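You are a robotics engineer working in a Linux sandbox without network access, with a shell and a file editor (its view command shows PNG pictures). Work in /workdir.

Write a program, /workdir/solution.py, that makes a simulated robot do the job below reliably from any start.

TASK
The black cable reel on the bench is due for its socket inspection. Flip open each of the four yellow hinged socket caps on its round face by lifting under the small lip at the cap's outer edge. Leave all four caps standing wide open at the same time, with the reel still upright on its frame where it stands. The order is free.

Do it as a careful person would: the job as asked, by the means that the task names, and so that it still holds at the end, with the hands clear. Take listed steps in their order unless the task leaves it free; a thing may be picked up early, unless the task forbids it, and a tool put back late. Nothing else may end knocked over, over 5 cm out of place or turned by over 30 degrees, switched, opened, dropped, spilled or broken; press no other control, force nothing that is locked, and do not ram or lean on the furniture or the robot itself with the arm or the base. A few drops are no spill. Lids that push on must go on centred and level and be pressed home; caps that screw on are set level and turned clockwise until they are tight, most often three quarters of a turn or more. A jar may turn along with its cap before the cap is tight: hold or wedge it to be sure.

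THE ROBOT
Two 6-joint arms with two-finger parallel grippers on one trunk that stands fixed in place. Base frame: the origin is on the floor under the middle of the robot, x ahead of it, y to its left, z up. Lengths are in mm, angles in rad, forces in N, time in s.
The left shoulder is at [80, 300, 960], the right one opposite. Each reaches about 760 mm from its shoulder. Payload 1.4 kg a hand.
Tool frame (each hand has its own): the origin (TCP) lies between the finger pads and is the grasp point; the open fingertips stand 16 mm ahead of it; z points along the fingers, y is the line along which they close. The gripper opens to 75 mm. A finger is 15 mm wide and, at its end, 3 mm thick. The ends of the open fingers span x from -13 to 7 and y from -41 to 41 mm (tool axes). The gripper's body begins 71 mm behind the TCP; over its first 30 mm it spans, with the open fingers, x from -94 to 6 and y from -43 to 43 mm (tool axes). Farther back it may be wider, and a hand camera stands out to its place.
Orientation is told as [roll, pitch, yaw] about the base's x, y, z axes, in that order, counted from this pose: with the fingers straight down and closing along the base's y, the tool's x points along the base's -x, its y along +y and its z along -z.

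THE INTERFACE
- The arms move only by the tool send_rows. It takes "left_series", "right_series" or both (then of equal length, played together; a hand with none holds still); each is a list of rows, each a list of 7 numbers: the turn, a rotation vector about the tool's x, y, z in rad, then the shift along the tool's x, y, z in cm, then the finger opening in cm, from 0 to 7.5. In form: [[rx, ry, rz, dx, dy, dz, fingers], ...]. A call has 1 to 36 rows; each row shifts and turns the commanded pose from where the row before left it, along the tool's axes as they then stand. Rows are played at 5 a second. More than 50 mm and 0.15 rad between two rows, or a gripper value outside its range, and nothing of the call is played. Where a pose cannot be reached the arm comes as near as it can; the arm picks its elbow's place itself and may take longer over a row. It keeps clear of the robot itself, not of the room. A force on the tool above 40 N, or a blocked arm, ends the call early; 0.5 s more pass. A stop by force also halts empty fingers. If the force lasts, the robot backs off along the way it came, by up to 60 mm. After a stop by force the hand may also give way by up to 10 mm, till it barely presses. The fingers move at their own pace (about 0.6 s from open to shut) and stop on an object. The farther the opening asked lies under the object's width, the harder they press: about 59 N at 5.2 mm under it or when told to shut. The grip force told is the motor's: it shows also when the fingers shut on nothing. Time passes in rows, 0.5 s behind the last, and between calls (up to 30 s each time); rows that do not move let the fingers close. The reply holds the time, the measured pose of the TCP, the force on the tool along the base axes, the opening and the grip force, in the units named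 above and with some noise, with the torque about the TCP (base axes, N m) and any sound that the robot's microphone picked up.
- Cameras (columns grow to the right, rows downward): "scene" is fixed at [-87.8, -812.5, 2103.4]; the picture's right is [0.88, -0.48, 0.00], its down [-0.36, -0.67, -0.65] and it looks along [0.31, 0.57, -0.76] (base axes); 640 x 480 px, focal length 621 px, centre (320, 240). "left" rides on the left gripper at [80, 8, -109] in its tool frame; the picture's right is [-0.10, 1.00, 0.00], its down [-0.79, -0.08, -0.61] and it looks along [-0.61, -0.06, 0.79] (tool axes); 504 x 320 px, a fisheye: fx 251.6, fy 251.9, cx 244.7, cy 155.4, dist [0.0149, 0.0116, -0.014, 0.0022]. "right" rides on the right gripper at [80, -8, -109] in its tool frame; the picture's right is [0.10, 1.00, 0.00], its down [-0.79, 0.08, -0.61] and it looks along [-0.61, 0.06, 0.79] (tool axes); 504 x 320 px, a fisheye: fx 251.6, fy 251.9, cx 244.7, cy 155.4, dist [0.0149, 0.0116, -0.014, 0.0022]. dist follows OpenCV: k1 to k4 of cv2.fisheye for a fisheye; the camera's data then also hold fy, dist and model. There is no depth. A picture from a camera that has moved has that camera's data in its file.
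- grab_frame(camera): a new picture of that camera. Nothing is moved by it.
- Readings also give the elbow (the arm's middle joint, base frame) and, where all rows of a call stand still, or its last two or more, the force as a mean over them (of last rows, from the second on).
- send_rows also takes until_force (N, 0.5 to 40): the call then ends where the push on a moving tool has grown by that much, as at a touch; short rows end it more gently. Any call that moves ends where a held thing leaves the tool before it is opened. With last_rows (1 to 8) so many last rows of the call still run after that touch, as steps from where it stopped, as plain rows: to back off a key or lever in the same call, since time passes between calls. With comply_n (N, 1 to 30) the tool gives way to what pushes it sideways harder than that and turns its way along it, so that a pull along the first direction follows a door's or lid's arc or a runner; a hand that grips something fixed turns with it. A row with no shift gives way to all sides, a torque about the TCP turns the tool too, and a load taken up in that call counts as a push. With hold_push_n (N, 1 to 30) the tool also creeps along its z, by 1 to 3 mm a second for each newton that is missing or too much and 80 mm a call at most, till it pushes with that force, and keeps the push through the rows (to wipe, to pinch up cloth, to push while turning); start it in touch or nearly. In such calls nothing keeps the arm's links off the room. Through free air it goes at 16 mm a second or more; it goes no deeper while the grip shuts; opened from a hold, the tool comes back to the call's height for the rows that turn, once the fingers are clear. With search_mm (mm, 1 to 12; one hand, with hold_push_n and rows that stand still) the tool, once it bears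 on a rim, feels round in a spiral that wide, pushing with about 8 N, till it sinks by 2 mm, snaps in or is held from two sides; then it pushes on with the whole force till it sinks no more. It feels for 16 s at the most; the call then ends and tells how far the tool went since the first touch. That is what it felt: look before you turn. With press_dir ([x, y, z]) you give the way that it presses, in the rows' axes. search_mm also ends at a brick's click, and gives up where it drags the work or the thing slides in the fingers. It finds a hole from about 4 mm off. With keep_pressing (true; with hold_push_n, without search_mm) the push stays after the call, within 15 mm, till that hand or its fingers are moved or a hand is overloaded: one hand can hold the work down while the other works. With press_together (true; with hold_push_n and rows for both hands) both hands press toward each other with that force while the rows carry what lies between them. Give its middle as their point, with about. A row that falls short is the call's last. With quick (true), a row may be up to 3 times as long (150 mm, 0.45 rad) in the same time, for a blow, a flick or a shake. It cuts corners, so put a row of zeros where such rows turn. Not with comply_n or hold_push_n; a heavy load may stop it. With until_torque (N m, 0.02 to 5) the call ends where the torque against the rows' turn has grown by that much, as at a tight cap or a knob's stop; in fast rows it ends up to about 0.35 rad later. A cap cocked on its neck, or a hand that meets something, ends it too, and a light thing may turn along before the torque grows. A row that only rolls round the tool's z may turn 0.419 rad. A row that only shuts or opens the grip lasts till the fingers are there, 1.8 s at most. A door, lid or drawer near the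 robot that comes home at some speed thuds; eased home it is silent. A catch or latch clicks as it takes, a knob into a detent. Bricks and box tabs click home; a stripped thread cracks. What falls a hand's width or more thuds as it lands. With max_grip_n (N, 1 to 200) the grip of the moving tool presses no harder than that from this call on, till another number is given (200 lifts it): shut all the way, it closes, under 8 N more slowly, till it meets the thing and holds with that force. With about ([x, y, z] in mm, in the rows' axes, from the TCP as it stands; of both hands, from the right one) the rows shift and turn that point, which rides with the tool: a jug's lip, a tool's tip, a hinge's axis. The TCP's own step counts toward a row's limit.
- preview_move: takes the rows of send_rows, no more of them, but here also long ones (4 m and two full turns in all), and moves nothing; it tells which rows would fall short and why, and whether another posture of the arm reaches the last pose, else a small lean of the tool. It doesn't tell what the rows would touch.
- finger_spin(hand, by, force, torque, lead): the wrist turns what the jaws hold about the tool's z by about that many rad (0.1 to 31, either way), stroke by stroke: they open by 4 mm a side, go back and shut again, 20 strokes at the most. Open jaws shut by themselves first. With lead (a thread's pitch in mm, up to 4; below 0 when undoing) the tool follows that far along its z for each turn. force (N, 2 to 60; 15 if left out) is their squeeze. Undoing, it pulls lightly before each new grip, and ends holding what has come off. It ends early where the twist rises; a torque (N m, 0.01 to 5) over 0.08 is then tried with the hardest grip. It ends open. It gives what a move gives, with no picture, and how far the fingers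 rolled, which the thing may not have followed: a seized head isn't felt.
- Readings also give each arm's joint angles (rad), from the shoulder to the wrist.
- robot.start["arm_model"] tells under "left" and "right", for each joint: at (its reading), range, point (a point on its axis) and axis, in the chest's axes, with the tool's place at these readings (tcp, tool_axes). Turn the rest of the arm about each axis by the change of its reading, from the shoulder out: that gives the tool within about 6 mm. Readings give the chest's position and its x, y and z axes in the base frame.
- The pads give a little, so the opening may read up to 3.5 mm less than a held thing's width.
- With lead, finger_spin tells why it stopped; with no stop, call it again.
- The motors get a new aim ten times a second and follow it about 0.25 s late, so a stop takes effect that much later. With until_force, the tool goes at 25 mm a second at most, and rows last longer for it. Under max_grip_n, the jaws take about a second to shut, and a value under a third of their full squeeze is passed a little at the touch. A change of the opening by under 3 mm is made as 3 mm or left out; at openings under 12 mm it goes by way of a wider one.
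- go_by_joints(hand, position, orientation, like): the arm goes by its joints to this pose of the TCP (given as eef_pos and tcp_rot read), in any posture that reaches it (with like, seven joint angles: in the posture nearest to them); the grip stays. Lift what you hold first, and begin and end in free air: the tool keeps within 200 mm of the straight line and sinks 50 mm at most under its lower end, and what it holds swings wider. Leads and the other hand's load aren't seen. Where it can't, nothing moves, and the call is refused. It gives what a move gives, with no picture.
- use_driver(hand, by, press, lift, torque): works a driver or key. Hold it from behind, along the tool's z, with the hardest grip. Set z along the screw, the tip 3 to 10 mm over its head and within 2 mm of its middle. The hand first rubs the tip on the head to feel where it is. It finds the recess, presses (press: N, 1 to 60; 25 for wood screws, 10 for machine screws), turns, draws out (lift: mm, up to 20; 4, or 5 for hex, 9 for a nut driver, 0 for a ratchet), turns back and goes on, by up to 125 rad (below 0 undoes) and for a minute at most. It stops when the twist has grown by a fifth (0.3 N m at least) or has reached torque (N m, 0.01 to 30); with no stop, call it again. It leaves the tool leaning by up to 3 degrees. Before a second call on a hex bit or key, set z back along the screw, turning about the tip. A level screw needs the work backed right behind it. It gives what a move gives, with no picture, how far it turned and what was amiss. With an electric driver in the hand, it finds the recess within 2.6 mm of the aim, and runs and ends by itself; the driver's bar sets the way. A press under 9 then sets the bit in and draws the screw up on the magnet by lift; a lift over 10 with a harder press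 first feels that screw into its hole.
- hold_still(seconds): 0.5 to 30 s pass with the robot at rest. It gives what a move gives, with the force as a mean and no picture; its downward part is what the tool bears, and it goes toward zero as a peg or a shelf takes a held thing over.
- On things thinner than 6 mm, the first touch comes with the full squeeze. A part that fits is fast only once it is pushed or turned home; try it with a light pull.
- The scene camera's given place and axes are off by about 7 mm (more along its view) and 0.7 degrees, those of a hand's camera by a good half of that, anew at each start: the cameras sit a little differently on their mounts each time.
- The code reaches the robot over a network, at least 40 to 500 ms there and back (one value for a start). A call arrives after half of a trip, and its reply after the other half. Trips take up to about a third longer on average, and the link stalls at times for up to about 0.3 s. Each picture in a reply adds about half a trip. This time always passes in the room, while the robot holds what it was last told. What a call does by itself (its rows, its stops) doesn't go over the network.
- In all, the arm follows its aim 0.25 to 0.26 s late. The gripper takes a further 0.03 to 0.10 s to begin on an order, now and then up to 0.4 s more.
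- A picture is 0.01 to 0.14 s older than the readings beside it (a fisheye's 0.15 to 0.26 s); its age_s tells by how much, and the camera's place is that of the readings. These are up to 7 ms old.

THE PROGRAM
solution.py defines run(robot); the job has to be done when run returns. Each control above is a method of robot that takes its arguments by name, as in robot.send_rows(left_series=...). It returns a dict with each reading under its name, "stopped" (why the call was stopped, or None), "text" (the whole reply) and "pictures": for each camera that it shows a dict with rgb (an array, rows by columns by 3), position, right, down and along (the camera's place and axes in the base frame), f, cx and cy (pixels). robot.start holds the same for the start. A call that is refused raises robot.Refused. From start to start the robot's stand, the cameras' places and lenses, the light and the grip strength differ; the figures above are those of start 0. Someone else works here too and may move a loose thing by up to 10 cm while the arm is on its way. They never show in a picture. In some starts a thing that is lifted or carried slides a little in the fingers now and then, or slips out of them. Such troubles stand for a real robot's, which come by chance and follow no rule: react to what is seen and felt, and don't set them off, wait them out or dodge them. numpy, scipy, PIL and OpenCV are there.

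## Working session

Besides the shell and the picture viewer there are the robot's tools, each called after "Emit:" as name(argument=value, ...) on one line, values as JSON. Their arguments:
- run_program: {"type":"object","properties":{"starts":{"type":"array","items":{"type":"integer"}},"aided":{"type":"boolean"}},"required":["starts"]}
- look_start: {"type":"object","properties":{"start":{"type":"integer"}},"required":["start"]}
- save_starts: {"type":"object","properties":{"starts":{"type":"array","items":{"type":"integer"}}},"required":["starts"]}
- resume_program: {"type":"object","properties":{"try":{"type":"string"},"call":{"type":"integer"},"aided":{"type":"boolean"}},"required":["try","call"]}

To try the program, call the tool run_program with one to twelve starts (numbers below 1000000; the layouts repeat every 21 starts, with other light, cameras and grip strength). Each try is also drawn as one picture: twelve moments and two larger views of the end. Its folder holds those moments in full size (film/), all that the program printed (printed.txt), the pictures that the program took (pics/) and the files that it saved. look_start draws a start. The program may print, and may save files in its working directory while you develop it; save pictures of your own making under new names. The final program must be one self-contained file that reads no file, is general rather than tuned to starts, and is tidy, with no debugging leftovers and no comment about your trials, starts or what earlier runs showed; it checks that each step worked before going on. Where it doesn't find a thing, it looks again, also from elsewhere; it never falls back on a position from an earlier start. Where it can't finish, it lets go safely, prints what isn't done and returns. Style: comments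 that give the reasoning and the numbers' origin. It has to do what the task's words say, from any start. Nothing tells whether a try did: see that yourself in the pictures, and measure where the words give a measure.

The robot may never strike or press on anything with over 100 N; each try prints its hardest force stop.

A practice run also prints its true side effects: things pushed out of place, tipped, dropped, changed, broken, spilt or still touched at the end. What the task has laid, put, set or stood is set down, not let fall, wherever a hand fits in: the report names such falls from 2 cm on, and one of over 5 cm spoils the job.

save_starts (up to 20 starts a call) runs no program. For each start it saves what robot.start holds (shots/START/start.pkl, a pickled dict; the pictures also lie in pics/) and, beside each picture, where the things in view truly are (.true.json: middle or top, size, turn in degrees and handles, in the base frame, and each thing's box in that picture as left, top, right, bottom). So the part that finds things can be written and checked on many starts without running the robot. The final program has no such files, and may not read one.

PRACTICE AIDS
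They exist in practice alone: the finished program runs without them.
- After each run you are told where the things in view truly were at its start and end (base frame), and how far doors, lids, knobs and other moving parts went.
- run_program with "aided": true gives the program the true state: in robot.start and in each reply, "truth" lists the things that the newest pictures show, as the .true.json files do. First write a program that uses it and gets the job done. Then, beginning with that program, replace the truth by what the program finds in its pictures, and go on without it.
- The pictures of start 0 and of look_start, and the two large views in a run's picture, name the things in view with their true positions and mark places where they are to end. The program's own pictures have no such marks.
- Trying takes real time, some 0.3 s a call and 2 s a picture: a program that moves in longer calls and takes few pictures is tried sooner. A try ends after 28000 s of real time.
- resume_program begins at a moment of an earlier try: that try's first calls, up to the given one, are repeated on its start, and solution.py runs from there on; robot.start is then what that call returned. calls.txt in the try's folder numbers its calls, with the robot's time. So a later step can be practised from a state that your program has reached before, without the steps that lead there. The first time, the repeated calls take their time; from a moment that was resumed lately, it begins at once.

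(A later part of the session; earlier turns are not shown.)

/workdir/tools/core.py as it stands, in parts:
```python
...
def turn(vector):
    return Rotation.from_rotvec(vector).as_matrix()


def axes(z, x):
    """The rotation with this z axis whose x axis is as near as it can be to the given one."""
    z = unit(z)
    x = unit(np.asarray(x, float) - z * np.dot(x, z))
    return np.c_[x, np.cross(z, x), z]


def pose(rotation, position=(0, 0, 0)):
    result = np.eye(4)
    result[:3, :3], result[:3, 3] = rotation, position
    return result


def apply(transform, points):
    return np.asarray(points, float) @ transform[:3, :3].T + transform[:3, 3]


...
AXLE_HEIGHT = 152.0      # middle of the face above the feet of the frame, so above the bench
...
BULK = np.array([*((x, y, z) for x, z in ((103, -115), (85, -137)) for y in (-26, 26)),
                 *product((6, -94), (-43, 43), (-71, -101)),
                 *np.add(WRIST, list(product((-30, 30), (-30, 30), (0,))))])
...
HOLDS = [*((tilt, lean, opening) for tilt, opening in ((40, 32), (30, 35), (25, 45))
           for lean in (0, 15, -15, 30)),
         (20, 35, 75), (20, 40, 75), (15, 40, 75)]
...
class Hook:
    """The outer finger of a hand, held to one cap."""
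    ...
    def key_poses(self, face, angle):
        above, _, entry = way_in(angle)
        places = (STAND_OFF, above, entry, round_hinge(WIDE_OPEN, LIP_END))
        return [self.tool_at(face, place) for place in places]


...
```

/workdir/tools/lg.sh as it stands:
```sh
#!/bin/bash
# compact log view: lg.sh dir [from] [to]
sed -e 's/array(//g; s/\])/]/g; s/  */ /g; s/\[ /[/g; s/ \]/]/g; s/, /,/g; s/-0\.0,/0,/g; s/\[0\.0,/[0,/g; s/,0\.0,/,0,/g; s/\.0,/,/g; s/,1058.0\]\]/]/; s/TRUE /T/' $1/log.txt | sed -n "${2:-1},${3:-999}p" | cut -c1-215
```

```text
truly, at the end (base frame, mm): cable reel first socket flap middle [588.0, 75.0, 1069.0], turned to 95.0 degrees (shut 0.0, open 95.0); cable reel second socket flap middle [588.0, 64.0, 1048.0], turned to 95.0 degrees (shut 0.0, open 95.0); cable reel third socket flap middle [588.0, 85.0, 1036.0], turned to 94.1 degrees (shut 0.0, open 95.0); cable reel fourth socket flap middle [588.0, 96.0, 1057.0], turned to 95.0 degrees (shut 0.0, open 95.0); moulded foam insert middle [590.0, 535.0, 1006.0], turned -93.0 degrees; black-taped carton middle [595.0, 535.0, 980.0], turned -93.0 degrees; staple gun lever middle [338.0, -629.0, 914.0], turned to -0.0 degrees (shut 0.0, open 22.0); cable reel drum middle [689.0, 80.0, 1052.0], turned to 0.9 degrees (shut 0.0, open 360.0); staple gun middle [409.0, -649.0, 914.0], turned -90.0 degrees; black-taped carton long back flap middle [696.0, 530.0, 1079.0], turned to 42.0 degrees (shut 0.0, open 190.0); cable reel middle [694.0, 80.0, 1058.0], turned -90.0 degrees; stretch film dispenser middle [769.0, -287.0, 936.0], turned -52.0 degrees
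truly, parts that move: cable reel first socket flap turns from 0 (shut) to 95 (open) degrees: 0.1 at the start, 0.1 to 95 on the way, 95 at the end; cable reel second socket flap turns from 0 (shut) to 95 (open) degrees: -0 at the start, -0 to 95 on the way, 95 at the end; cable reel third socket flap turns from 0 (shut) to 95 (open) degrees: -0 at the start, -0 to 95 on the way, 94.1 at the end; cable reel fourth socket flap turns from 0 (shut) to 95 (open) degrees: 0 at the start, 0 to 95 on the way, 95 at the end; tall carton long front flap turns from 0 (shut) to 190 (open) degrees: 96 at the start, 96 to 96 on the way, 96 at the end; staple gun lever turns from 0 (shut) to 22 (open) degrees: -0 at the start, -0 to -0 on the way, -0 at the end; paper roll stand far brake knob turns from 0 (shut) to 120 (open) degrees: -0 at the start, -0 to -0 on the way, -0 at the end; tall carton short right flap turns from 0 (shut) to 190 (open) degrees: 61.7 at the start, 61.7 to 61.7 on the way, 61.7 at the end
All four caps stand wide open.

start 209: the program ran to its end; ended at 142 s after 95 calls; force stops 0; side effects: none; picture: runs/015_start209/film.png
truly, at the start (base frame, mm): cable reel first socket flap middle [610.0, 68.0, 1096.0], turned to 0.1 degrees (shut 0.0, open 95.0); cable reel second socket flap middle [610.0, 36.0, 1041.0], turned to -0.0 degrees (shut 0.0, open 95.0); cable reel third socket flap middle [610.0, 91.0, 1009.0], turned to -0.0 degrees (shut 0.0, open 95.0); cable reel fourth socket flap middle [610.0, 123.0, 1064.0], turned to 0.0 degrees (shut 0.0, open 95.0); tall carton long front flap middle [394.0, 304.0, 653.0], turned to 96.0 degrees (shut 0.0, open 190.0); staple gun lever middle [338.0, -629.0, 914.0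], turned to -0.0 degrees (shut 0.0, open 22.0); staple gun middle [409.0, -649.0, 914.0], turned -90.0 degrees; paper roll stand far brake knob middle [196.0, 501.0, 605.0], turned to -0.0 degrees (shut 0.0, open 120.0); moulded foam insert middle [590.0, 535.0, 1006.0], turned -93.0 degrees; tall carton short right flap middle [558.0, 200.0, 618.0], turned to 61.7 degrees (shut 0.0, open 190.0); black-taped carton middle [595.0, 535.0, 980.0], turned -93.0 degrees; paper roll stand tear bar middle [-30.0, 552.0, 754.0], turned to -0.0 degrees (shut 0.0, open 18.0); stretch film dispenser middle [769.0, -287.0, 936.0], turned -52.0 degrees
truly, at the end (base frame, mm): cable reel first socket flap middle [588.0, 75.0, 1069.0], turned to 95.0 degrees (shut 0.0, open 95.0); cable reel second socket flap middle [588.0, 64.0, 1048.0], turned to 95.0 degrees (shut 0.0, open 95.0); cable reel third socket flap middle [588.0, 85.0, 1036.0], turned to 94.0 degrees (shut 0.0, open 95.0); cable reel fourth socket flap middle [588.0, 96.0, 1057.0], turned to 95.0 degrees (shut 0.0, open 95.0); moulded foam insert middle [590.0, 535.0, 1006.0], turned -93.0 degrees; black-taped carton middle [595.0, 535.0, 980.0], turned -93.0 degrees; staple gun lever middle [338.0, -629.0, 914.0], turned to -0.0 degrees (shut 0.0, open 22.0); cable reel drum middle [689.0, 80.0, 1052.0], turned to 1.1 degrees (shut 0.0, open 360.0); staple gun middle [409.0, -649.0, 914.0], turned -90.0 degrees; black-taped carton long back flap middle [696.0, 530.0, 1079.0], turned to 42.0 degrees (shut 0.0, open 190.0); cable reel middle [695.0, 80.0, 1058.0], turned -90.0 degrees; stretch film dispenser middle [769.0, -287.0, 936.0], turned -52.0 degrees
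truly, parts that move: cable reel first socket flap turns from 0 (shut) to 95 (open) degrees: 0.1 at the start, 0.1 to 95 on the way, 95 at the end; cable reel second socket flap turns from 0 (shut) to 95 (open) degrees: -0 at the start, -0 to 95 on the way, 95 at the end; cable reel third socket flap turns from 0 (shut) to 95 (open) degrees: -0 at the start, -0 to 95 on the way, 94 at the end; cable reel fourth socket flap turns from 0 (shut) to 95 (open) degrees: 0 at the start, 0 to 95 on the way, 95 at the end; tall carton long front flap turns from 0 (shut) to 190 (open) degrees: 96 at the start, 96 to 96 on the way, 96 at the end; staple gun lever turns from 0 (shut) to 22 (open) degrees: -0 at the start, -0 to -0 on the way, -0 at the end; paper roll stand far brake knob turns from 0 (shut) to 120 (open) degrees: -0 at the start, -0 to -0 on the way, -0 at the end; tall carton short right flap turns from 0 (shut) to 190 (open) degrees: 61.7 at the start, 61.7 to 61.7 on the way, 61.7 at the end
All four caps stand wide open.
```

```bash
cd /workdir; python tools/sm.py 'runs/015_*'; tools/lg.sh runs/015_start202 | awk '/===/{c++} {print}' | sed -n '24,62p' | cut -c1-150
```

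```text
015_start104 m0.98 m0.97 S F | 2@0 l20,35 c19 n7 F | 0@0 l30,0 c158 n7 F | 1@0 l40,0 c69 n7 F | 3@0 r40,15 c25 F n7 F q<0.003 o>0.75 F<17 [95. 95. 95. 95.]
015_start112 m0.99 m0.98 S F | 2@0 l20,35 c15 n7 F | 0@0 l25,0 c139 n7 F | 1@0 l40,0 c67 n12 F | 3@0 r40,15 c27 F n7 F q<0.005 o>0.77 F<12 [95. 95. 95. 95.]
015_start200 m1.00 m1.00 S F | 2@0 l20,35 c20 n7 F | 0@0 l30,0 c159 n7 F | 1@0 l40,0 c71 n7 F | 3@0 r40,15 c39 F n7 F q<0.007 o>0.71 F<13 [95. 95. 95. 95.]
015_start201 m1.00 m1.00 S F | 2@0 l20,35 c19 n7 F | 0@0 l40,15 c178 n7 F | 1@0 l40,0 c69 n7 F | 3@0 r40,15 c34 F n7 F q<0.003 o>0.67 F<14 [95. 95. 95. 95.]
015_start202 m0.17 m0.99 m1.00 S F F | 2@0 l15,40 c17 n9 F | 0@0 l30,15 c145 n9 F | 1@0 l40,0 c42 n8 F | 3@0 r40,15 c44 F n10 F q<0.010 o>0.66 F<13 [95.  95.  95.  92.6]
015_start203 m1.00 m1.00 S F | 2@0 l20,35 c28 n7 F | 0@0 l30,0 c159 n7 F | 1@0 l40,0 c80 n8 F | 3@0 r40,15 c35 F n7 F q<0.004 o>0.72 F<14 [95. 95. 95. 95.]
015_start204 m1.00 m1.00 S F | 2@0 l20,35 c22 n7 F | 0@0 l40,15 c182 n7 F | 1@0 l40,0 c73 n7 F | 3@0 r40,15 c35 F n7 F q<0.003 o>0.74 F<13 [95. 95. 95. 95.]
015_start205 m0.99 m0.99 S F | 2@0 l20,35 c21 n7 F | 0@0 l25,0 c142 n7 F | 1@0 l40,0 c74 n7 F | 3@0 r40,15 c32 F n7 F q<0.003 o>0.76 F<13 [95.  95.  92.6 95. ]
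015_start206 m0.99 m0.98 S F | 2@0 l20,35 c21 n7 F | 0@0 l30,0 c156 n7 F | 1@0 l40,0 c68 n7 F | 3@0 r40,15 c37 F n7 F q<0.010 o>0.75 F<16 [95. 95. 95. 95.]
015_start207 m0.97 m1.00 S F | 2@0 l20,35 c24 n7 F | 0@0 l25,0 c147 n7 F | 1@0 l40,0 c62 n9 F | 3@0 r40,15 c46 F n7 F q<0.007 o>0.78 F<17 [95. 95. 95. 95.]
015_start208 m0.99 m1.00 S F | 2@0 l20,35 c20 n7 F | 0@0 l30,0 c157 n7 F | 1@0 l40,0 c70 n7 F | 3@0 r40,15 c35 F n7 F q<0.008 o>0.73 F<11 [95. 95. 95. 95.]
015_start209 m0.99 m1.00 S F | 2@0 l20,35 c20 n7 F | 0@0 l30,0 c155 n7 F | 1@0 l40,0 c69 n10 F | 3@0 r40,15 c28 F n7 F q<0.004 o>0.76 F<13 [95. 95. 95. 95.]
 69.1 pic21 goal [86.3 8.5] tip [83.5 0.2 7.5] read [84.5 0.9 7.7] F [3.6 -1.7 -5.2] q 0.002/0.66 [0. 0. 95. 0.] 
 71.0 pic22 goal [80.3 -1.5] tip [83.2 0.7 0.5] read [81.8 0.2 0.6] F [-3.7 1.6 8.2] q 0.001/0.77 [0. 0. 95. 0.] 
 73.4 pic23 goal [69.8 -1.] tip [78.5 -1.5 0.1] read [78.9 -0.4 1.] F [2.4 -1.7 -1.4] q 0.002/0.72 [0. 0. 95. 0.] 
 76.9 pic24 goal [58. 21.6] tip [65.2 -1. 17.3] read [68.3 -1.2 20.7] F [2.3 -1.2 -5.6] q 0.001/0.75 [28.9 0. 95. 0.] 
 80.1 pic25 goal [45.7 43.6] tip [38.5 -5.2 42.] read [41. -0.8 44.] F [1.9 -1.3 -6.9] q 0.004/0.85 [72.1 0. 95. 0.] 
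 83.7 withdraw from [18.9 -2.2 47.5] F [2.8 -1.4 -1.6]
 90.2 FRONT pic26 left [654.2 70.4 1088.8] [-0.07,-0.13,0.99] q 0.001/0.97 [95. 0. 95. 0.] 
 90.2 === cap 1 at 0 left tilt 40 lean 0 w 32 cam -0.99 room 0.32 clear 42
 93.8 pic27 goal [65. 85.] tip [55.7 10.8 83.6] read [65.4 1.2 85.1] F [0.9 -2.7 1.] q 0.000/0.92 [95. 0. 95. 0.] 
 96.3 pic28 goal [86.3 24.5] tip [90.2 -2.5 25.8] read [86.1 0.1 23.5] F [0. 1.6 6.1] q 0.001/0.86 [95. 0. 95. 0.] 
 98.5 pic29 goal [86.3 8.5] tip [89.2 -0.8 6.6] read [85.9 -0.4 8.5] F [1.4 1.5 6.] q 0.002/0.80 [95. 0. 95. 0.] 
 100.8 pic30 goal [80.3 -1.5] tip [82.5 -1.2 -0.6] read [82.1 0.4 0.3] F [2.8 0.9 6.6] q 0.003/0.81 [95. 0. 95. 0.] 
 103.3 pic31 goal [69.8 -1.] tip [81. -1. -0.3] read [80.1 -0.3 -1.3] F [3.6 -2. 2.6] q 0.003/0.82 [95. 0. 95. 0.] 
 105.7 pic32 goal [67.7 3.1] tip [79.1 -1. -0.3] read [78.2 -0.6 0.7] F [5.1 -2.7 1.7] q 0.001/0.89 [95. 0. 95. 0.] 
 109.1 pic33 goal [58. 21.6] tip [66.4 0. 16.6] read [69.2 -1.1 17.1] F [1.2 -1.2 -5.1] q 0.001/0.90 [95. 25.5 95. 0.] 
 112.5 pic34 goal [45.7 43.6] tip [43. 3.4 42.8] read [45.7 4. 43.] F [-0.3 -0. -5.6] q 0.001/0.98 [95. 67. 95. 0.] 
 115.9 withdraw from [19.1 -2. 46.4] F [3.2 0.8 5.3]
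 121.0 FRONT pic35 left [654.7 69. 1089.6] [-0.11,-0.1,0.99] q 0.001/1.00 [95. 95. 95. 0.] 
 121.0 === cap 3 at 0 right tilt 40 lean 15 w 32 cam -0.99 room 0.28 clear 44
 127.8 FRONT pic36 right [657.4 83.5 1084.6] [-0.08,-0.32,0.94] q 0.000/0.98 [95. 95. 95. 0.] 
 131.3 pic37 goal [65. 85.] tip [64. -13.3 83.7] read [66.3 -2.7 85.1] F [-1.2 2.1 -0.8] q 0.000/0.97 [95. 95. 95. 0.] 
 133.0 pic38 goal [65. 85.] tip [65.6 -9.1 87.6] read [66.8 -7.4 84.7] F [0.8 -5.2 0.8] q 0.000/0.97 [95. 95. 95. 0.] 
 135.3 pic39 goal [86.3 24.5] tip [89.2 7.9 22.5] read [86.3 1.9 24.1] F [3.4 -0.2 9.7] q 0.000/0.95 [95. 95. 95. 0.] 
 137.0 pic40 goal [86.3 24.5] tip [87.3 3.1 23.] read [84.8 2.7 25.1] F [-0.2 2.5 -0.2] q 0.000/0.94 [95. 95. 95. 0.] 
 139.0 pic41 goal [86.3 8.5] tip [82.5 0.4 11.7] read [85.5 0.6 10.7] F [3.2 0.4 6.3] q 0.000/0.97 [95. 95. 95. 0.] 
 140.8 pic42 goal [86.3 8.5] tip [87.7 0.2 9.9] read [86.3 0.5 9.8] F [3.1 -1. 4.3] q 0.000/0.98 [95. 95. 95. 0.] 
 143.0 pic43 goal [80.3 -1.5] tip [82.3 3.4 0.4] read [80.5 0.8 2.1] F [5.6 1.5 10.] q 0.002/0.88 [95. 95. 95. 0.] 
 145.5 pic44 goal [69.8 -1.] tip [79.2 2.6 -0.1] read [78.2 -0.1 -0.1] F [7.7 2.5 10.7] q 0.001/0.93 [95. 95. 95. 0.] 
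 149.0 pic45 goal [58. 21.6] tip [59.9 -8.3 18.4] read [61.3 -6.8 20.5] F [0.1 -0.8 -2.7] q 0.000/0.84 [95. 95. 95. 32.4] 
 152.3 pic46 goal [45.7 43.6] tip [45.5 -3.3 41.6] read [45. -2.1 43.2] F [0.7 -2.7 -2.1] q 0.001/0.99 [95. 95. 95. 63.6] 
 155.9 withdraw from [22.2 -1.9 42.9] F [6.3 0.9 5.9]
 163.6 FRONT pic47 left [653.8 71.5 1090.2] [-0.01,-0.18,0.98] q 0.010/0.93 [95. 95. 95. 92.6] 
```

```bash
cd /workdir && cat > tools/cl.py <<'E'
import sys; sys.path.insert(0,'tools')
from core import *
np.set_printoptions(precision=0,suppress=True,linewidth=220)
F0=pose(axes([-1,0,0],[0,-.264,.965]),(611,79.7,1052.3))
for cap in (2,1,3):
  for hold in HOLDS:
    for cs in (1,-1):
        h=Hook(cap,hold,cs); out=[]
        for rv in ((0,0,0),(8,0,0),(-8,0,0),(0,6,0),(0,-6,0),(8,6,0),(8,-6,0)):
            F=pose(turn(np.radians(rv))@F0[:3,:3],F0[:3,3]); P=h.key_poses(F,0)
            out.append(min(apply(p,BULK)[:,2].min() for p in P)-F[2,3]+AXLE_HEIGHT)
        if max(out)>5 and min(out)<15: print(cap,hold,cs,np.array(out))
E
python tools/cl.py; grep -h FRONT runs/01[345]_*/log.txt | grep "pic4 \|pic5 \|pic6 " | sed 's/  */ /g' | cut -d' ' -f5-11 | head -40 | paste - - -
```

```text
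2 (25, 30, 45) 1 [-11.  -7. -15.   8. -28.  12. -25.]
2 (20, 35, 75) 1 [19. 23. 17. 39. -0. 44.  4.]
2 (20, 40, 75) 1 [22. 29. 19. 43.  3. 49.  9.]
1 (40, 30, 32) -1 [ -2.  20. -21.  23. -25.  45.  -3.]
1 (30, -15, 35) 1 [30. 40. 22. 48. 13. 58. 23.]
1 (30, 30, 35) -1 [-10.   7. -25.  16. -35.  34. -18.]
1 (25, 15, 45) -1 [38. 42. 28. 56. 11. 60. 25.]
1 (25, -15, 45) 1 [26. 34. 21. 45.  9. 53. 17.]
1 (25, 30, 45) -1 [-16.  -1. -28.  11. -41.  26. -26.]
3 (40, 0, 32) 1 [ 14. -18.  38.  25.  -8.   5. -39.]
3 (40, 0, 32) -1 [  3. -16.  25.  15.  -9.  -3. -27.]
3 (40, 15, 32) -1 [34. 11. 58. 48. 19. 26. -2.]
3 (40, -15, 32) 1 [40. 20. 63. 49. 31. 30.  9.]
3 (30, 0, 35) 1 [ 20.  -3.  40.  31.  -2.  14. -27.]
3 (30, 0, 35) -1 [  8.  -8.  27.  22.  -6.   6. -21.]
3 (30, 15, 35) -1 [40. 20. 61. 55. 23. 37.  5.]
3 (30, -15, 35) 1 [44. 26. 64. 55. 33. 37. 14.]
3 (25, 0, 45) 1 [ 23.   6.  42.  35.   3.  20. -19.]
3 (25, 0, 45) -1 [ 12.  -2.  29.  26.  -3.  13. -17.]
3 (25, 15, 45) -1 [44. 27. 63. 61. 27. 44. 10.]
left [ 619.1 79.7 1054.1] [0.0, -0.23,	left [ 671.8 80.7 1043.4] [0.03, -0.21,	left [ 619.1 75.3 1052.7] [-0.0, -0.24,
left [ 618.2 76.4 1059.5] [-0.01, -0.27,	left [ 571.6 79. 1045. ] [0.02,	left [ 671.6 79.6 1048.1] [0.03, -0.24,
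left [ 629.5 84.4 1025.4] [0.08, -0.28,	left [ 628.4 84.7 1025.1] [0.07, -0.27,	left [ 571.3 78.6 1045.9] [0.03, -0.23,
left [ 668.9 76.5 1057.8] [-0.01, -0.26,	left [ 614.1 78.1 1066.8] [-0.02, -0.25,	left [ 564.7 74.5 1061.2] [-0.02, -0.21,
left [ 670.3 79. 1055.6] [0.01, -0.3,	left [ 617.7 76.9 1059. ] [-0.01,	left [ 671. 80.6 1046.7] [0.03, -0.24,
left [ 665.7 75.2 1064.1] [-0.02, -0.25,	left [ 618.5 75. 1054. ] [-0.0,	left [ 571. 84.2 1050.3] [0.02, -0.22,
left [ 617.7 76.2 1059.4] [-0.01, -0.27,	left [ 665.1 75.3 1063.1] [-0.02, -0.25,	left [ 620.1 75.5 1047.5] [0.0, -0.23,
left [ 567.8 77.5 1060.6] [0.0, -0.27,	left [ 658.3 67.9 1089.7] [-0.09, -0.13,	left [ 654.4 70.6 1088.3] [-0.08, -0.12,
left [ 621.8 82.9 1047.5] [0.04, -0.31,	left [ 569.4 83.5 1054.6] [0.02, -0.27,	left [ 670.2 79.9 1056.1] [-0.0, -0.3,
left [ 618.9 79.9 1053.5] [0.02, -0.23,	left [ 670.6 83.3 1045.4] [0.04, -0.21,	left [ 618.7 74.6 1051.5] [0.0, -0.24,
left [ 617.7 77.4 1058.7] [-0.0, -0.27,		
```

```bash
cd /workdir && wc tools/core.py && cat tools/core.py | sed -n 1,330p
```

```text
  865  5679 42891 tools/core.py
"""Flip open the four yellow socket caps of the cable reel.

One open finger is the tool. Its tip is set down on the reel's face just outside a cap's lip,
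slid under the lip and led round the hinge until the cap stands at its stop. Nothing is gripped.

The gap under a lip is 3 mm, less than the arm's readings can be trusted for. So the hand is
steered by its own camera: a model of the four caps is fitted to the yellow outline in each
picture, which gives the face's pose and the caps' angles relative to the fingers.

Lengths are in mm. Angles of caps and of the hand against a cap are in degrees, others in rad.
Poses are 4 x 4 matrices.
"""
from collections import Counter
from itertools import product
from typing import NamedTuple

import cv2
import numpy as np
from numpy.linalg import inv, norm
from scipy.ndimage import map_coordinates
from scipy.optimize import least_squares
from scipy.spatial.transform import Rotation


class Trouble(Exception):
    """A step did not work; the text says what was seen or felt."""


# ---------------------------------------------------------------------------- geometry

def unit(vectors):
    vectors = np.asarray(vectors, float)
    return vectors / norm(vectors, axis=-1, keepdims=True)


def turn(vector):
    return Rotation.from_rotvec(vector).as_matrix()


def axes(z, x):
    """The rotation with this z axis whose x axis is as near as it can be to the given one."""
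    z = unit(z)
    x = unit(np.asarray(x, float) - z * np.dot(x, z))
    return np.c_[x, np.cross(z, x), z]


def pose(rotation, position=(0, 0, 0)):
    result = np.eye(4)
    result[:3, :3], result[:3, 3] = rotation, position
    return result


def apply(transform, points):
    return np.asarray(points, float) @ transform[:3, :3].T + transform[:3, 3]


def turn_between(start, goal):
    return Rotation.from_matrix(goal[:3, :3] @ start[:3, :3].T).as_rotvec()


def between(start, goal, step):
    """Poses on the straight way to the goal, at most step and 0.1 rad apart."""
    shift, spin = goal[:3, 3] - start[:3, 3], turn_between(start, goal)
    count = int(np.ceil(max(1, norm(shift) / step, norm(spin) / 0.1)))
    return [pose(turn(spin * share) @ start[:3, :3], start[:3, 3] + shift * share)
            for share in np.arange(1, count + 1) / count]


# ---------------------------------------------------------------------------- shapes

# The reel's sizes, as measured on it. The face frame has its origin in the middle of the four
# hinges and z out of the face. A cap's frame is that turned by quarters, so that its axes are
# (out, across, up): out from the middle to the lip, across along the hinge, up off the face.
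HINGE = 20.5             # from the middle of the face to each hinge
HUB = -2.2               # height of the surface that the caps lie on
WIDE_OPEN = 95.0         # where a cap meets its stop; it is shut at 0
AXLE_HEIGHT = 152.0      # middle of the face above the feet of the frame, so above the bench
PLATE = np.array([(out, side * across, up)
                  for out, across in ((8.0, 0), (34.9, 29.9), (60.8, 28.2), (74.8, 0))
                  for side in ((1, -1) if across else (1,)) for up in (-2.1, 3.0)])
LIP = np.array(list(product((67.7, 78.8), (-7.5, 7.5), (0.8, 8.2))))
# The well between open caps. It is so dark and narrow that their outline can't be told there.
WELL = np.array(list(product((-17, 17), (-17, 17), (HUB, 40))))
# The space that the caps can sweep, with 15 mm to spare: only they are yellow within it.
SURROUND = np.array([(radius * np.cos(angle), radius * np.sin(angle), up)
                     for radius, up in ((95, 0), (55, 65))
                     for angle in np.arange(12) * np.pi / 6])

# The hand's sizes in the tool frame, from its description and its camera's view of it. A finger
# is given with y counted from its inner face: the last 24 mm exactly, the rest generously.
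FULL_OPENING = 75.0
FINGERTIP = np.array([(5, 0, 16), (5, 2.2, 16), (6, 0, 15), (6, 2.4, 15), (-5.3, 0, 16),
                      (-5.3, 2.2, 16), (6, 0, -8), (6, 6.5, -8), (-12.5, 0, 8.4), (-26, 0, -8),
                      (-26, 6, -8)])
FINGER = np.vstack([FINGERTIP, list(product((7, -65), (0, 26), (-55,)))])
# Outermost corners of the camera, the gripper's body and the wrist.
WRIST = (-44, 0, -240)
BULK = np.array([*((x, y, z) for x, z in ((103, -115), (85, -137)) for y in (-26, 26)),
                 *product((6, -94), (-43, 43), (-71, -101)),
                 *np.add(WRIST, list(product((-30, 30), (-30, 30), (0,))))])


def cap_frame(cap):
    return pose(turn([0, 0, cap * np.pi / 2]))


def cap_solids(angles):
    """The plates and lips of the four caps at these angles, as convex solids in the face frame."""
    swings = [cap_frame(cap) @ pose(turn([0, -np.radians(angle), 0]), (HINGE, 0, 0))
              for cap, angle in enumerate(angles)]
    return [apply(swing, part - (HINGE, 0, 0)) for swing in swings for part in (PLATE, LIP)]


def at_stops(angles, from_front):
    """Measured angles, put on a stop where they are nearer to it than they can be measured.

    From the front, a degree moves an open cap's lip by 1 mm, but the first 20 move a shut cap's
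    by only 3 mm. The cap in work is seen from the side, where a degree is always about 1 mm.
    """
    shut = angles < (20 if from_front else 5)
    return np.where(shut, 0, np.where(angles > WIDE_OPEN - 2, WIDE_OPEN, angles))


def finger_solids(shape, opening):
    return [(shape + (0, opening / 2, 0)) * (1, side, 1) for side in (1, -1)]


# ---------------------------------------------------------------------------- pictures

def lens(picture, angle):
    """OpenCV's fisheye model: distance from the picture's centre, in focal lengths."""
    return angle * (1 + sum(k * angle ** (2 * i + 2) for i, k in enumerate(picture["dist"])))


def to_pixels(picture, points):
    radius = np.hypot(points[..., 0], points[..., 1]) + 1e-9
    scale = lens(picture, np.arctan2(radius, points[..., 2])) / radius
    flat = points[..., :2] * scale[..., None]
    return flat * (picture["f"], picture["fy"]) + (picture["cx"], picture["cy"])


def to_rays(picture, pixels):
    flat = (pixels - (picture["cx"], picture["cy"])) / (picture["f"], picture["fy"])
    angle = radius = norm(flat, axis=-1, keepdims=True) + 1e-9
    for _ in range(8):
        angle = angle * radius / lens(picture, angle)
    return np.concatenate([flat * np.sin(angle) / radius, np.cos(angle)], -1)


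def grow(mask, pixels):
    return cv2.dilate(mask.astype(np.uint8), np.ones((2 * pixels + 1,) * 2)) > 0


def outline(mask, level, least_step):
    """Points on the mask's border where level falls by least_step, and their outward normals.

    Each is put, to a fraction of a pixel, where a sharp edge would give the same sum of level
    across it, so that neither the camera's blur nor the mask's threshold shifts it.
    """
    contours, _ = cv2.findContours(mask.astype(np.uint8), cv2.RETR_LIST, cv2.CHAIN_APPROX_NONE)
    points = np.vstack([np.zeros((0, 2), int), *(contour[:, 0] for contour in contours)])
    points = points[((points > 3) & (points < np.array(mask.shape[::-1]) - 4)).all(1)]
    down, right = np.gradient(cv2.GaussianBlur(mask.astype(np.float32), (0, 0), 1.5))
    column, row = points.T
    normals = -unit(np.c_[right[row, column], down[row, column]] + 1e-9)
    steps = np.arange(-2.5, 3.6, 0.25)
    probes = points[:, None] + normals[:, None] * steps[:, None]
    profile = map_coordinates(level, [probes[..., 1], probes[..., 0]], order=1)
    inside, outside = profile[:, :3].mean(1), profile[:, -3:].mean(1)
    sharp = inside - outside > least_step
    share = (profile[sharp] - outside[sharp, None]) / (inside - outside)[sharp, None]
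    offset = steps[0] + 0.25 * (np.clip(share, 0, 1).sum(1) - 0.5)
    return points[sharp] + normals[sharp] * offset[:, None], normals[sharp]


def silhouette(solid, to_camera):
    """The corners that bound a convex solid in the camera's view, in order."""
    corners = apply(to_camera, solid)
    flat = corners[:, :2] / np.maximum(corners[:, 2:], 1)
    return corners[cv2.convexHull(flat.astype(np.float32), returnPoints=False)[:, 0]]


def off_outline(picture, rays, solids, to_camera):
    """How far each ray passes outside (+) or inside (-) the solids' outline, in pixels."""
    hulls = [silhouette(solid, to_camera) for solid in solids]
    sides = [unit(np.cross(np.roll(hull, -1, 0), hull)) for hull in hulls]
    return picture["f"] * np.min([(rays @ normals.T).max(1) for normals in sides], 0)


def paint(picture, solids, to_camera):
    """The mask that the solids cover. Edges go in thirds, as the fisheye bends them."""
    canvas = np.zeros(picture["rgb"].shape[:2], np.uint8)
    for solid in solids:
        hull = silhouette(solid, to_camera)
        border = np.linspace(hull, np.roll(hull, -1, 0), 3, endpoint=False, axis=1)
        pixels = to_pixels(picture, border.reshape(-1, 3))
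        cv2.fillPoly(canvas, [np.round(pixels * 16).astype(np.int32)], 1, shift=4)
    return canvas > 0


def fit_mount(picture, grey, opening, mount):
    """The camera's true place on the hand, from the outline of the two dark fingertips.

    Gives the corrected mount and the share of the outline that it explains. Two fingertips fix
    the shift and the roll; a tilt of the camera shows as a shift and is taken as one, which is
    right for all that is near the fingertips.
    """
    solids = finger_solids(FINGERTIP, opening)
    ends = np.array([solid[:2].mean(0) for solid in solids])
    edges = []
    for end in ends:
        # A window that holds the fingertip even if the camera is 17 mm (30 px) off its place.
        x, y = to_pixels(picture, apply(inv(mount), end)).astype(int) - (50, 35)
        patch = grey[y:y + 95, x:x + 100]
        _, dark = cv2.threshold(cv2.GaussianBlur(patch, (0, 0), 0.7), 0, 1,
                                cv2.THRESH_BINARY_INV + cv2.THRESH_OTSU)
        dark = cv2.morphologyEx(dark, cv2.MORPH_OPEN, np.ones((3, 3), np.uint8))
        # The finger is what comes in from the window's lower edge.
        _, labels = cv2.connectedComponents(dark)
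        finger = labels == np.bincount(labels[-1], dark[-1]).argmax()
        points, _ = outline(finger, -patch.astype(float), 25)
        if len(points) < 40:
            return mount, 0.0
        # The first 23 rows of a finger lie within its exactly known part.
        edges.append(points[points[:, 1] < points[:, 1].min() + 23] + (x, y))
    apexes = np.array([edge[edge[:, 1].argmin()] for edge in edges])
    rays = to_rays(picture, np.vstack(edges))

    def corrected(change):
        return mount @ pose(turn([0, 0, change[3] / 100]), change[:3])

    def off_apexes(change):
        return np.ravel(to_pixels(picture, apply(inv(corrected(change)), ends)) - apexes)

    def misfit(change):
        return off_outline(picture, rays, solids, inv(corrected(change)))

    # The apexes come first: from afar, a finger's one side could be taken for its other.
    change = least_squares(off_apexes, np.zeros(4)).x
    change = least_squares(misfit, change, loss="cauchy", f_scale=0.5).x
    return corrected(change), np.mean(np.abs(misfit(change)) < 0.6)


def white_balance(rgb):
    """The gains that take away a camera's colour cast, from a view of mostly wall and ceiling."""
    colours = rgb[(rgb.min(2) > 60) & (rgb.max(2) < 245)]        # neither grain nor clipped
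    return np.clip(np.median(colours[:, 1:2] / colours, 0), 0.75, 1.33)


class Fit(NamedTuple):
    """A pose of the face and angles of the caps, and how well a picture bears them out."""
    face: np.ndarray
    angles: np.ndarray
    mismatch: float      # share of the caps' area that the picture contradicts
    outlined: float      # share of their outline that the picture shows

    def good(self):
        # A face that is 5 mm off contradicts about 0.05 of the area, and blur alone 0.01. Nearly
        # half of the outline can be lost to shade, or against the bench's wood.
        return self.mismatch < 0.03 and self.outlined > 0.5


class Sight:
    """The yellow in one picture of a hand camera, and the fit of the caps to it."""

    def __init__(self, picture, tool, mount, opening):
        self.picture, self.camera = picture, tool @ mount
        self.free = ~grow(paint(picture, finger_solids(FINGER, opening), inv(mount)), 3)
        # Yellowness is what both red and green have more than blue. The caps have 0.8 times as
        # much green as red (0.55 in shade, more where red is clipped) and next to no blue; wood
        # and card have over half as much blue as green.
        red, green, blue = np.moveaxis(picture["rgb"].astype(np.float32), -1, 0)
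        level = np.minimum(red, 1.25 * green) - blue
        red, green, blue, smooth = (cv2.GaussianBlur(layer, (0, 0), 0.8)
                                    for layer in (red, green, blue, level))
        self.yellow = (self.free & (green - 2 * blue > 40) & (blue < 0.3 * green)
                       & (green > 0.52 * red) & (green < 1.2 * red))
        # Glare and shade take much of a cap's yellowness, so a third of the full level is enough
        # for an edge, and only under a sixth is surely no cap. The rest counts for neither.
        full = np.percentile(smooth[self.yellow], 80) if self.yellow.sum() > 100 else 0
        full = max(full, 120)
        self.plain = self.free & (smooth < np.minimum(full / 6, 8 + 0.35 * red))
        edges, normals = outline(smooth > full / 3, level, full / 5)
        # An edge between the lit and the shaded part of a cap has nothing plain beyond it.
        true = map_coordinates(self.plain, (edges + 3 * normals).T[::-1], order=0)
        # The bright caps bleed into the dark reel by 0.6 px.
        edges, normals = (edges - 0.6 * normals)[true], normals[true]
        self.rays = to_rays(picture, edges + np.multiply.outer((0, -1.5, 1.5), normals))
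        column, row = np.round(edges).astype(int).T
        self.sure = grow(self.yellow, 4)[row, column]        # the other edges may be of wood
        marks = np.zeros_like(self.free)
        marks[row, column] = True
        self.near_edge = grow(marks, 2)

    def mismatch(self, face, angles):
        """The share of the caps' area in which model and picture contradict each other."""
        to_camera = inv(self.camera) @ face
        caps = paint(self.picture, cap_solids(angles), to_camera) & self.free
        yellow = paint(self.picture, [SURROUND], to_camera) & self.yellow
        wrong = caps & self.plain | yellow & ~grow(caps, 1)      # a pixel is allowed for blur
        wrong &= ~paint(self.picture, [WELL], to_camera)
        return wrong.sum() / (np.sum(caps | yellow) + 1)

    def judge(self, face, angles):
        caps = paint(self.picture, [WELL, *cap_solids(angles)], inv(self.camera) @ face)
        border = caps & grow(~caps, 1) & self.free
        # The whole outline is over 200 px long; a small rest of it in view proves nothing.
        outlined = np.sum(border & self.near_edge) / max(border.sum(), 200)
        return Fit(face, angles, self.mismatch(face, angles), outlined)

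    def scan(self, face, angles, caps):
        """The angles with each of these caps set to the best of its whole range.

        A view may hardly show a cap's angle, so a change has to explain a hundredth of the area.
        """
        for cap in caps:
            trials = np.tile(angles, (20, 1))
            trials[:, cap] = np.linspace(0, WIDE_OPEN, 20)
            best = min(trials, key=lambda trial: self.mismatch(face, trial))
            if self.mismatch(face, best) < self.mismatch(face, angles) - 0.01:
                angles = best
        return angles

    def fit(self, face, angles, caps=()):
        """Refine the face's pose, and the angles of these caps, on the yellow outline."""
        expected = inv(self.camera) @ face
        # Open caps alone hardly fix the pose, so it is tied to the expected one: a degree of
        # turn or 5 mm of shift costs as much as one edge point that is a pixel off.
        ties = np.r_[[1.0] * 3, [0.2] * 3, [0.05] * len(caps)]
```

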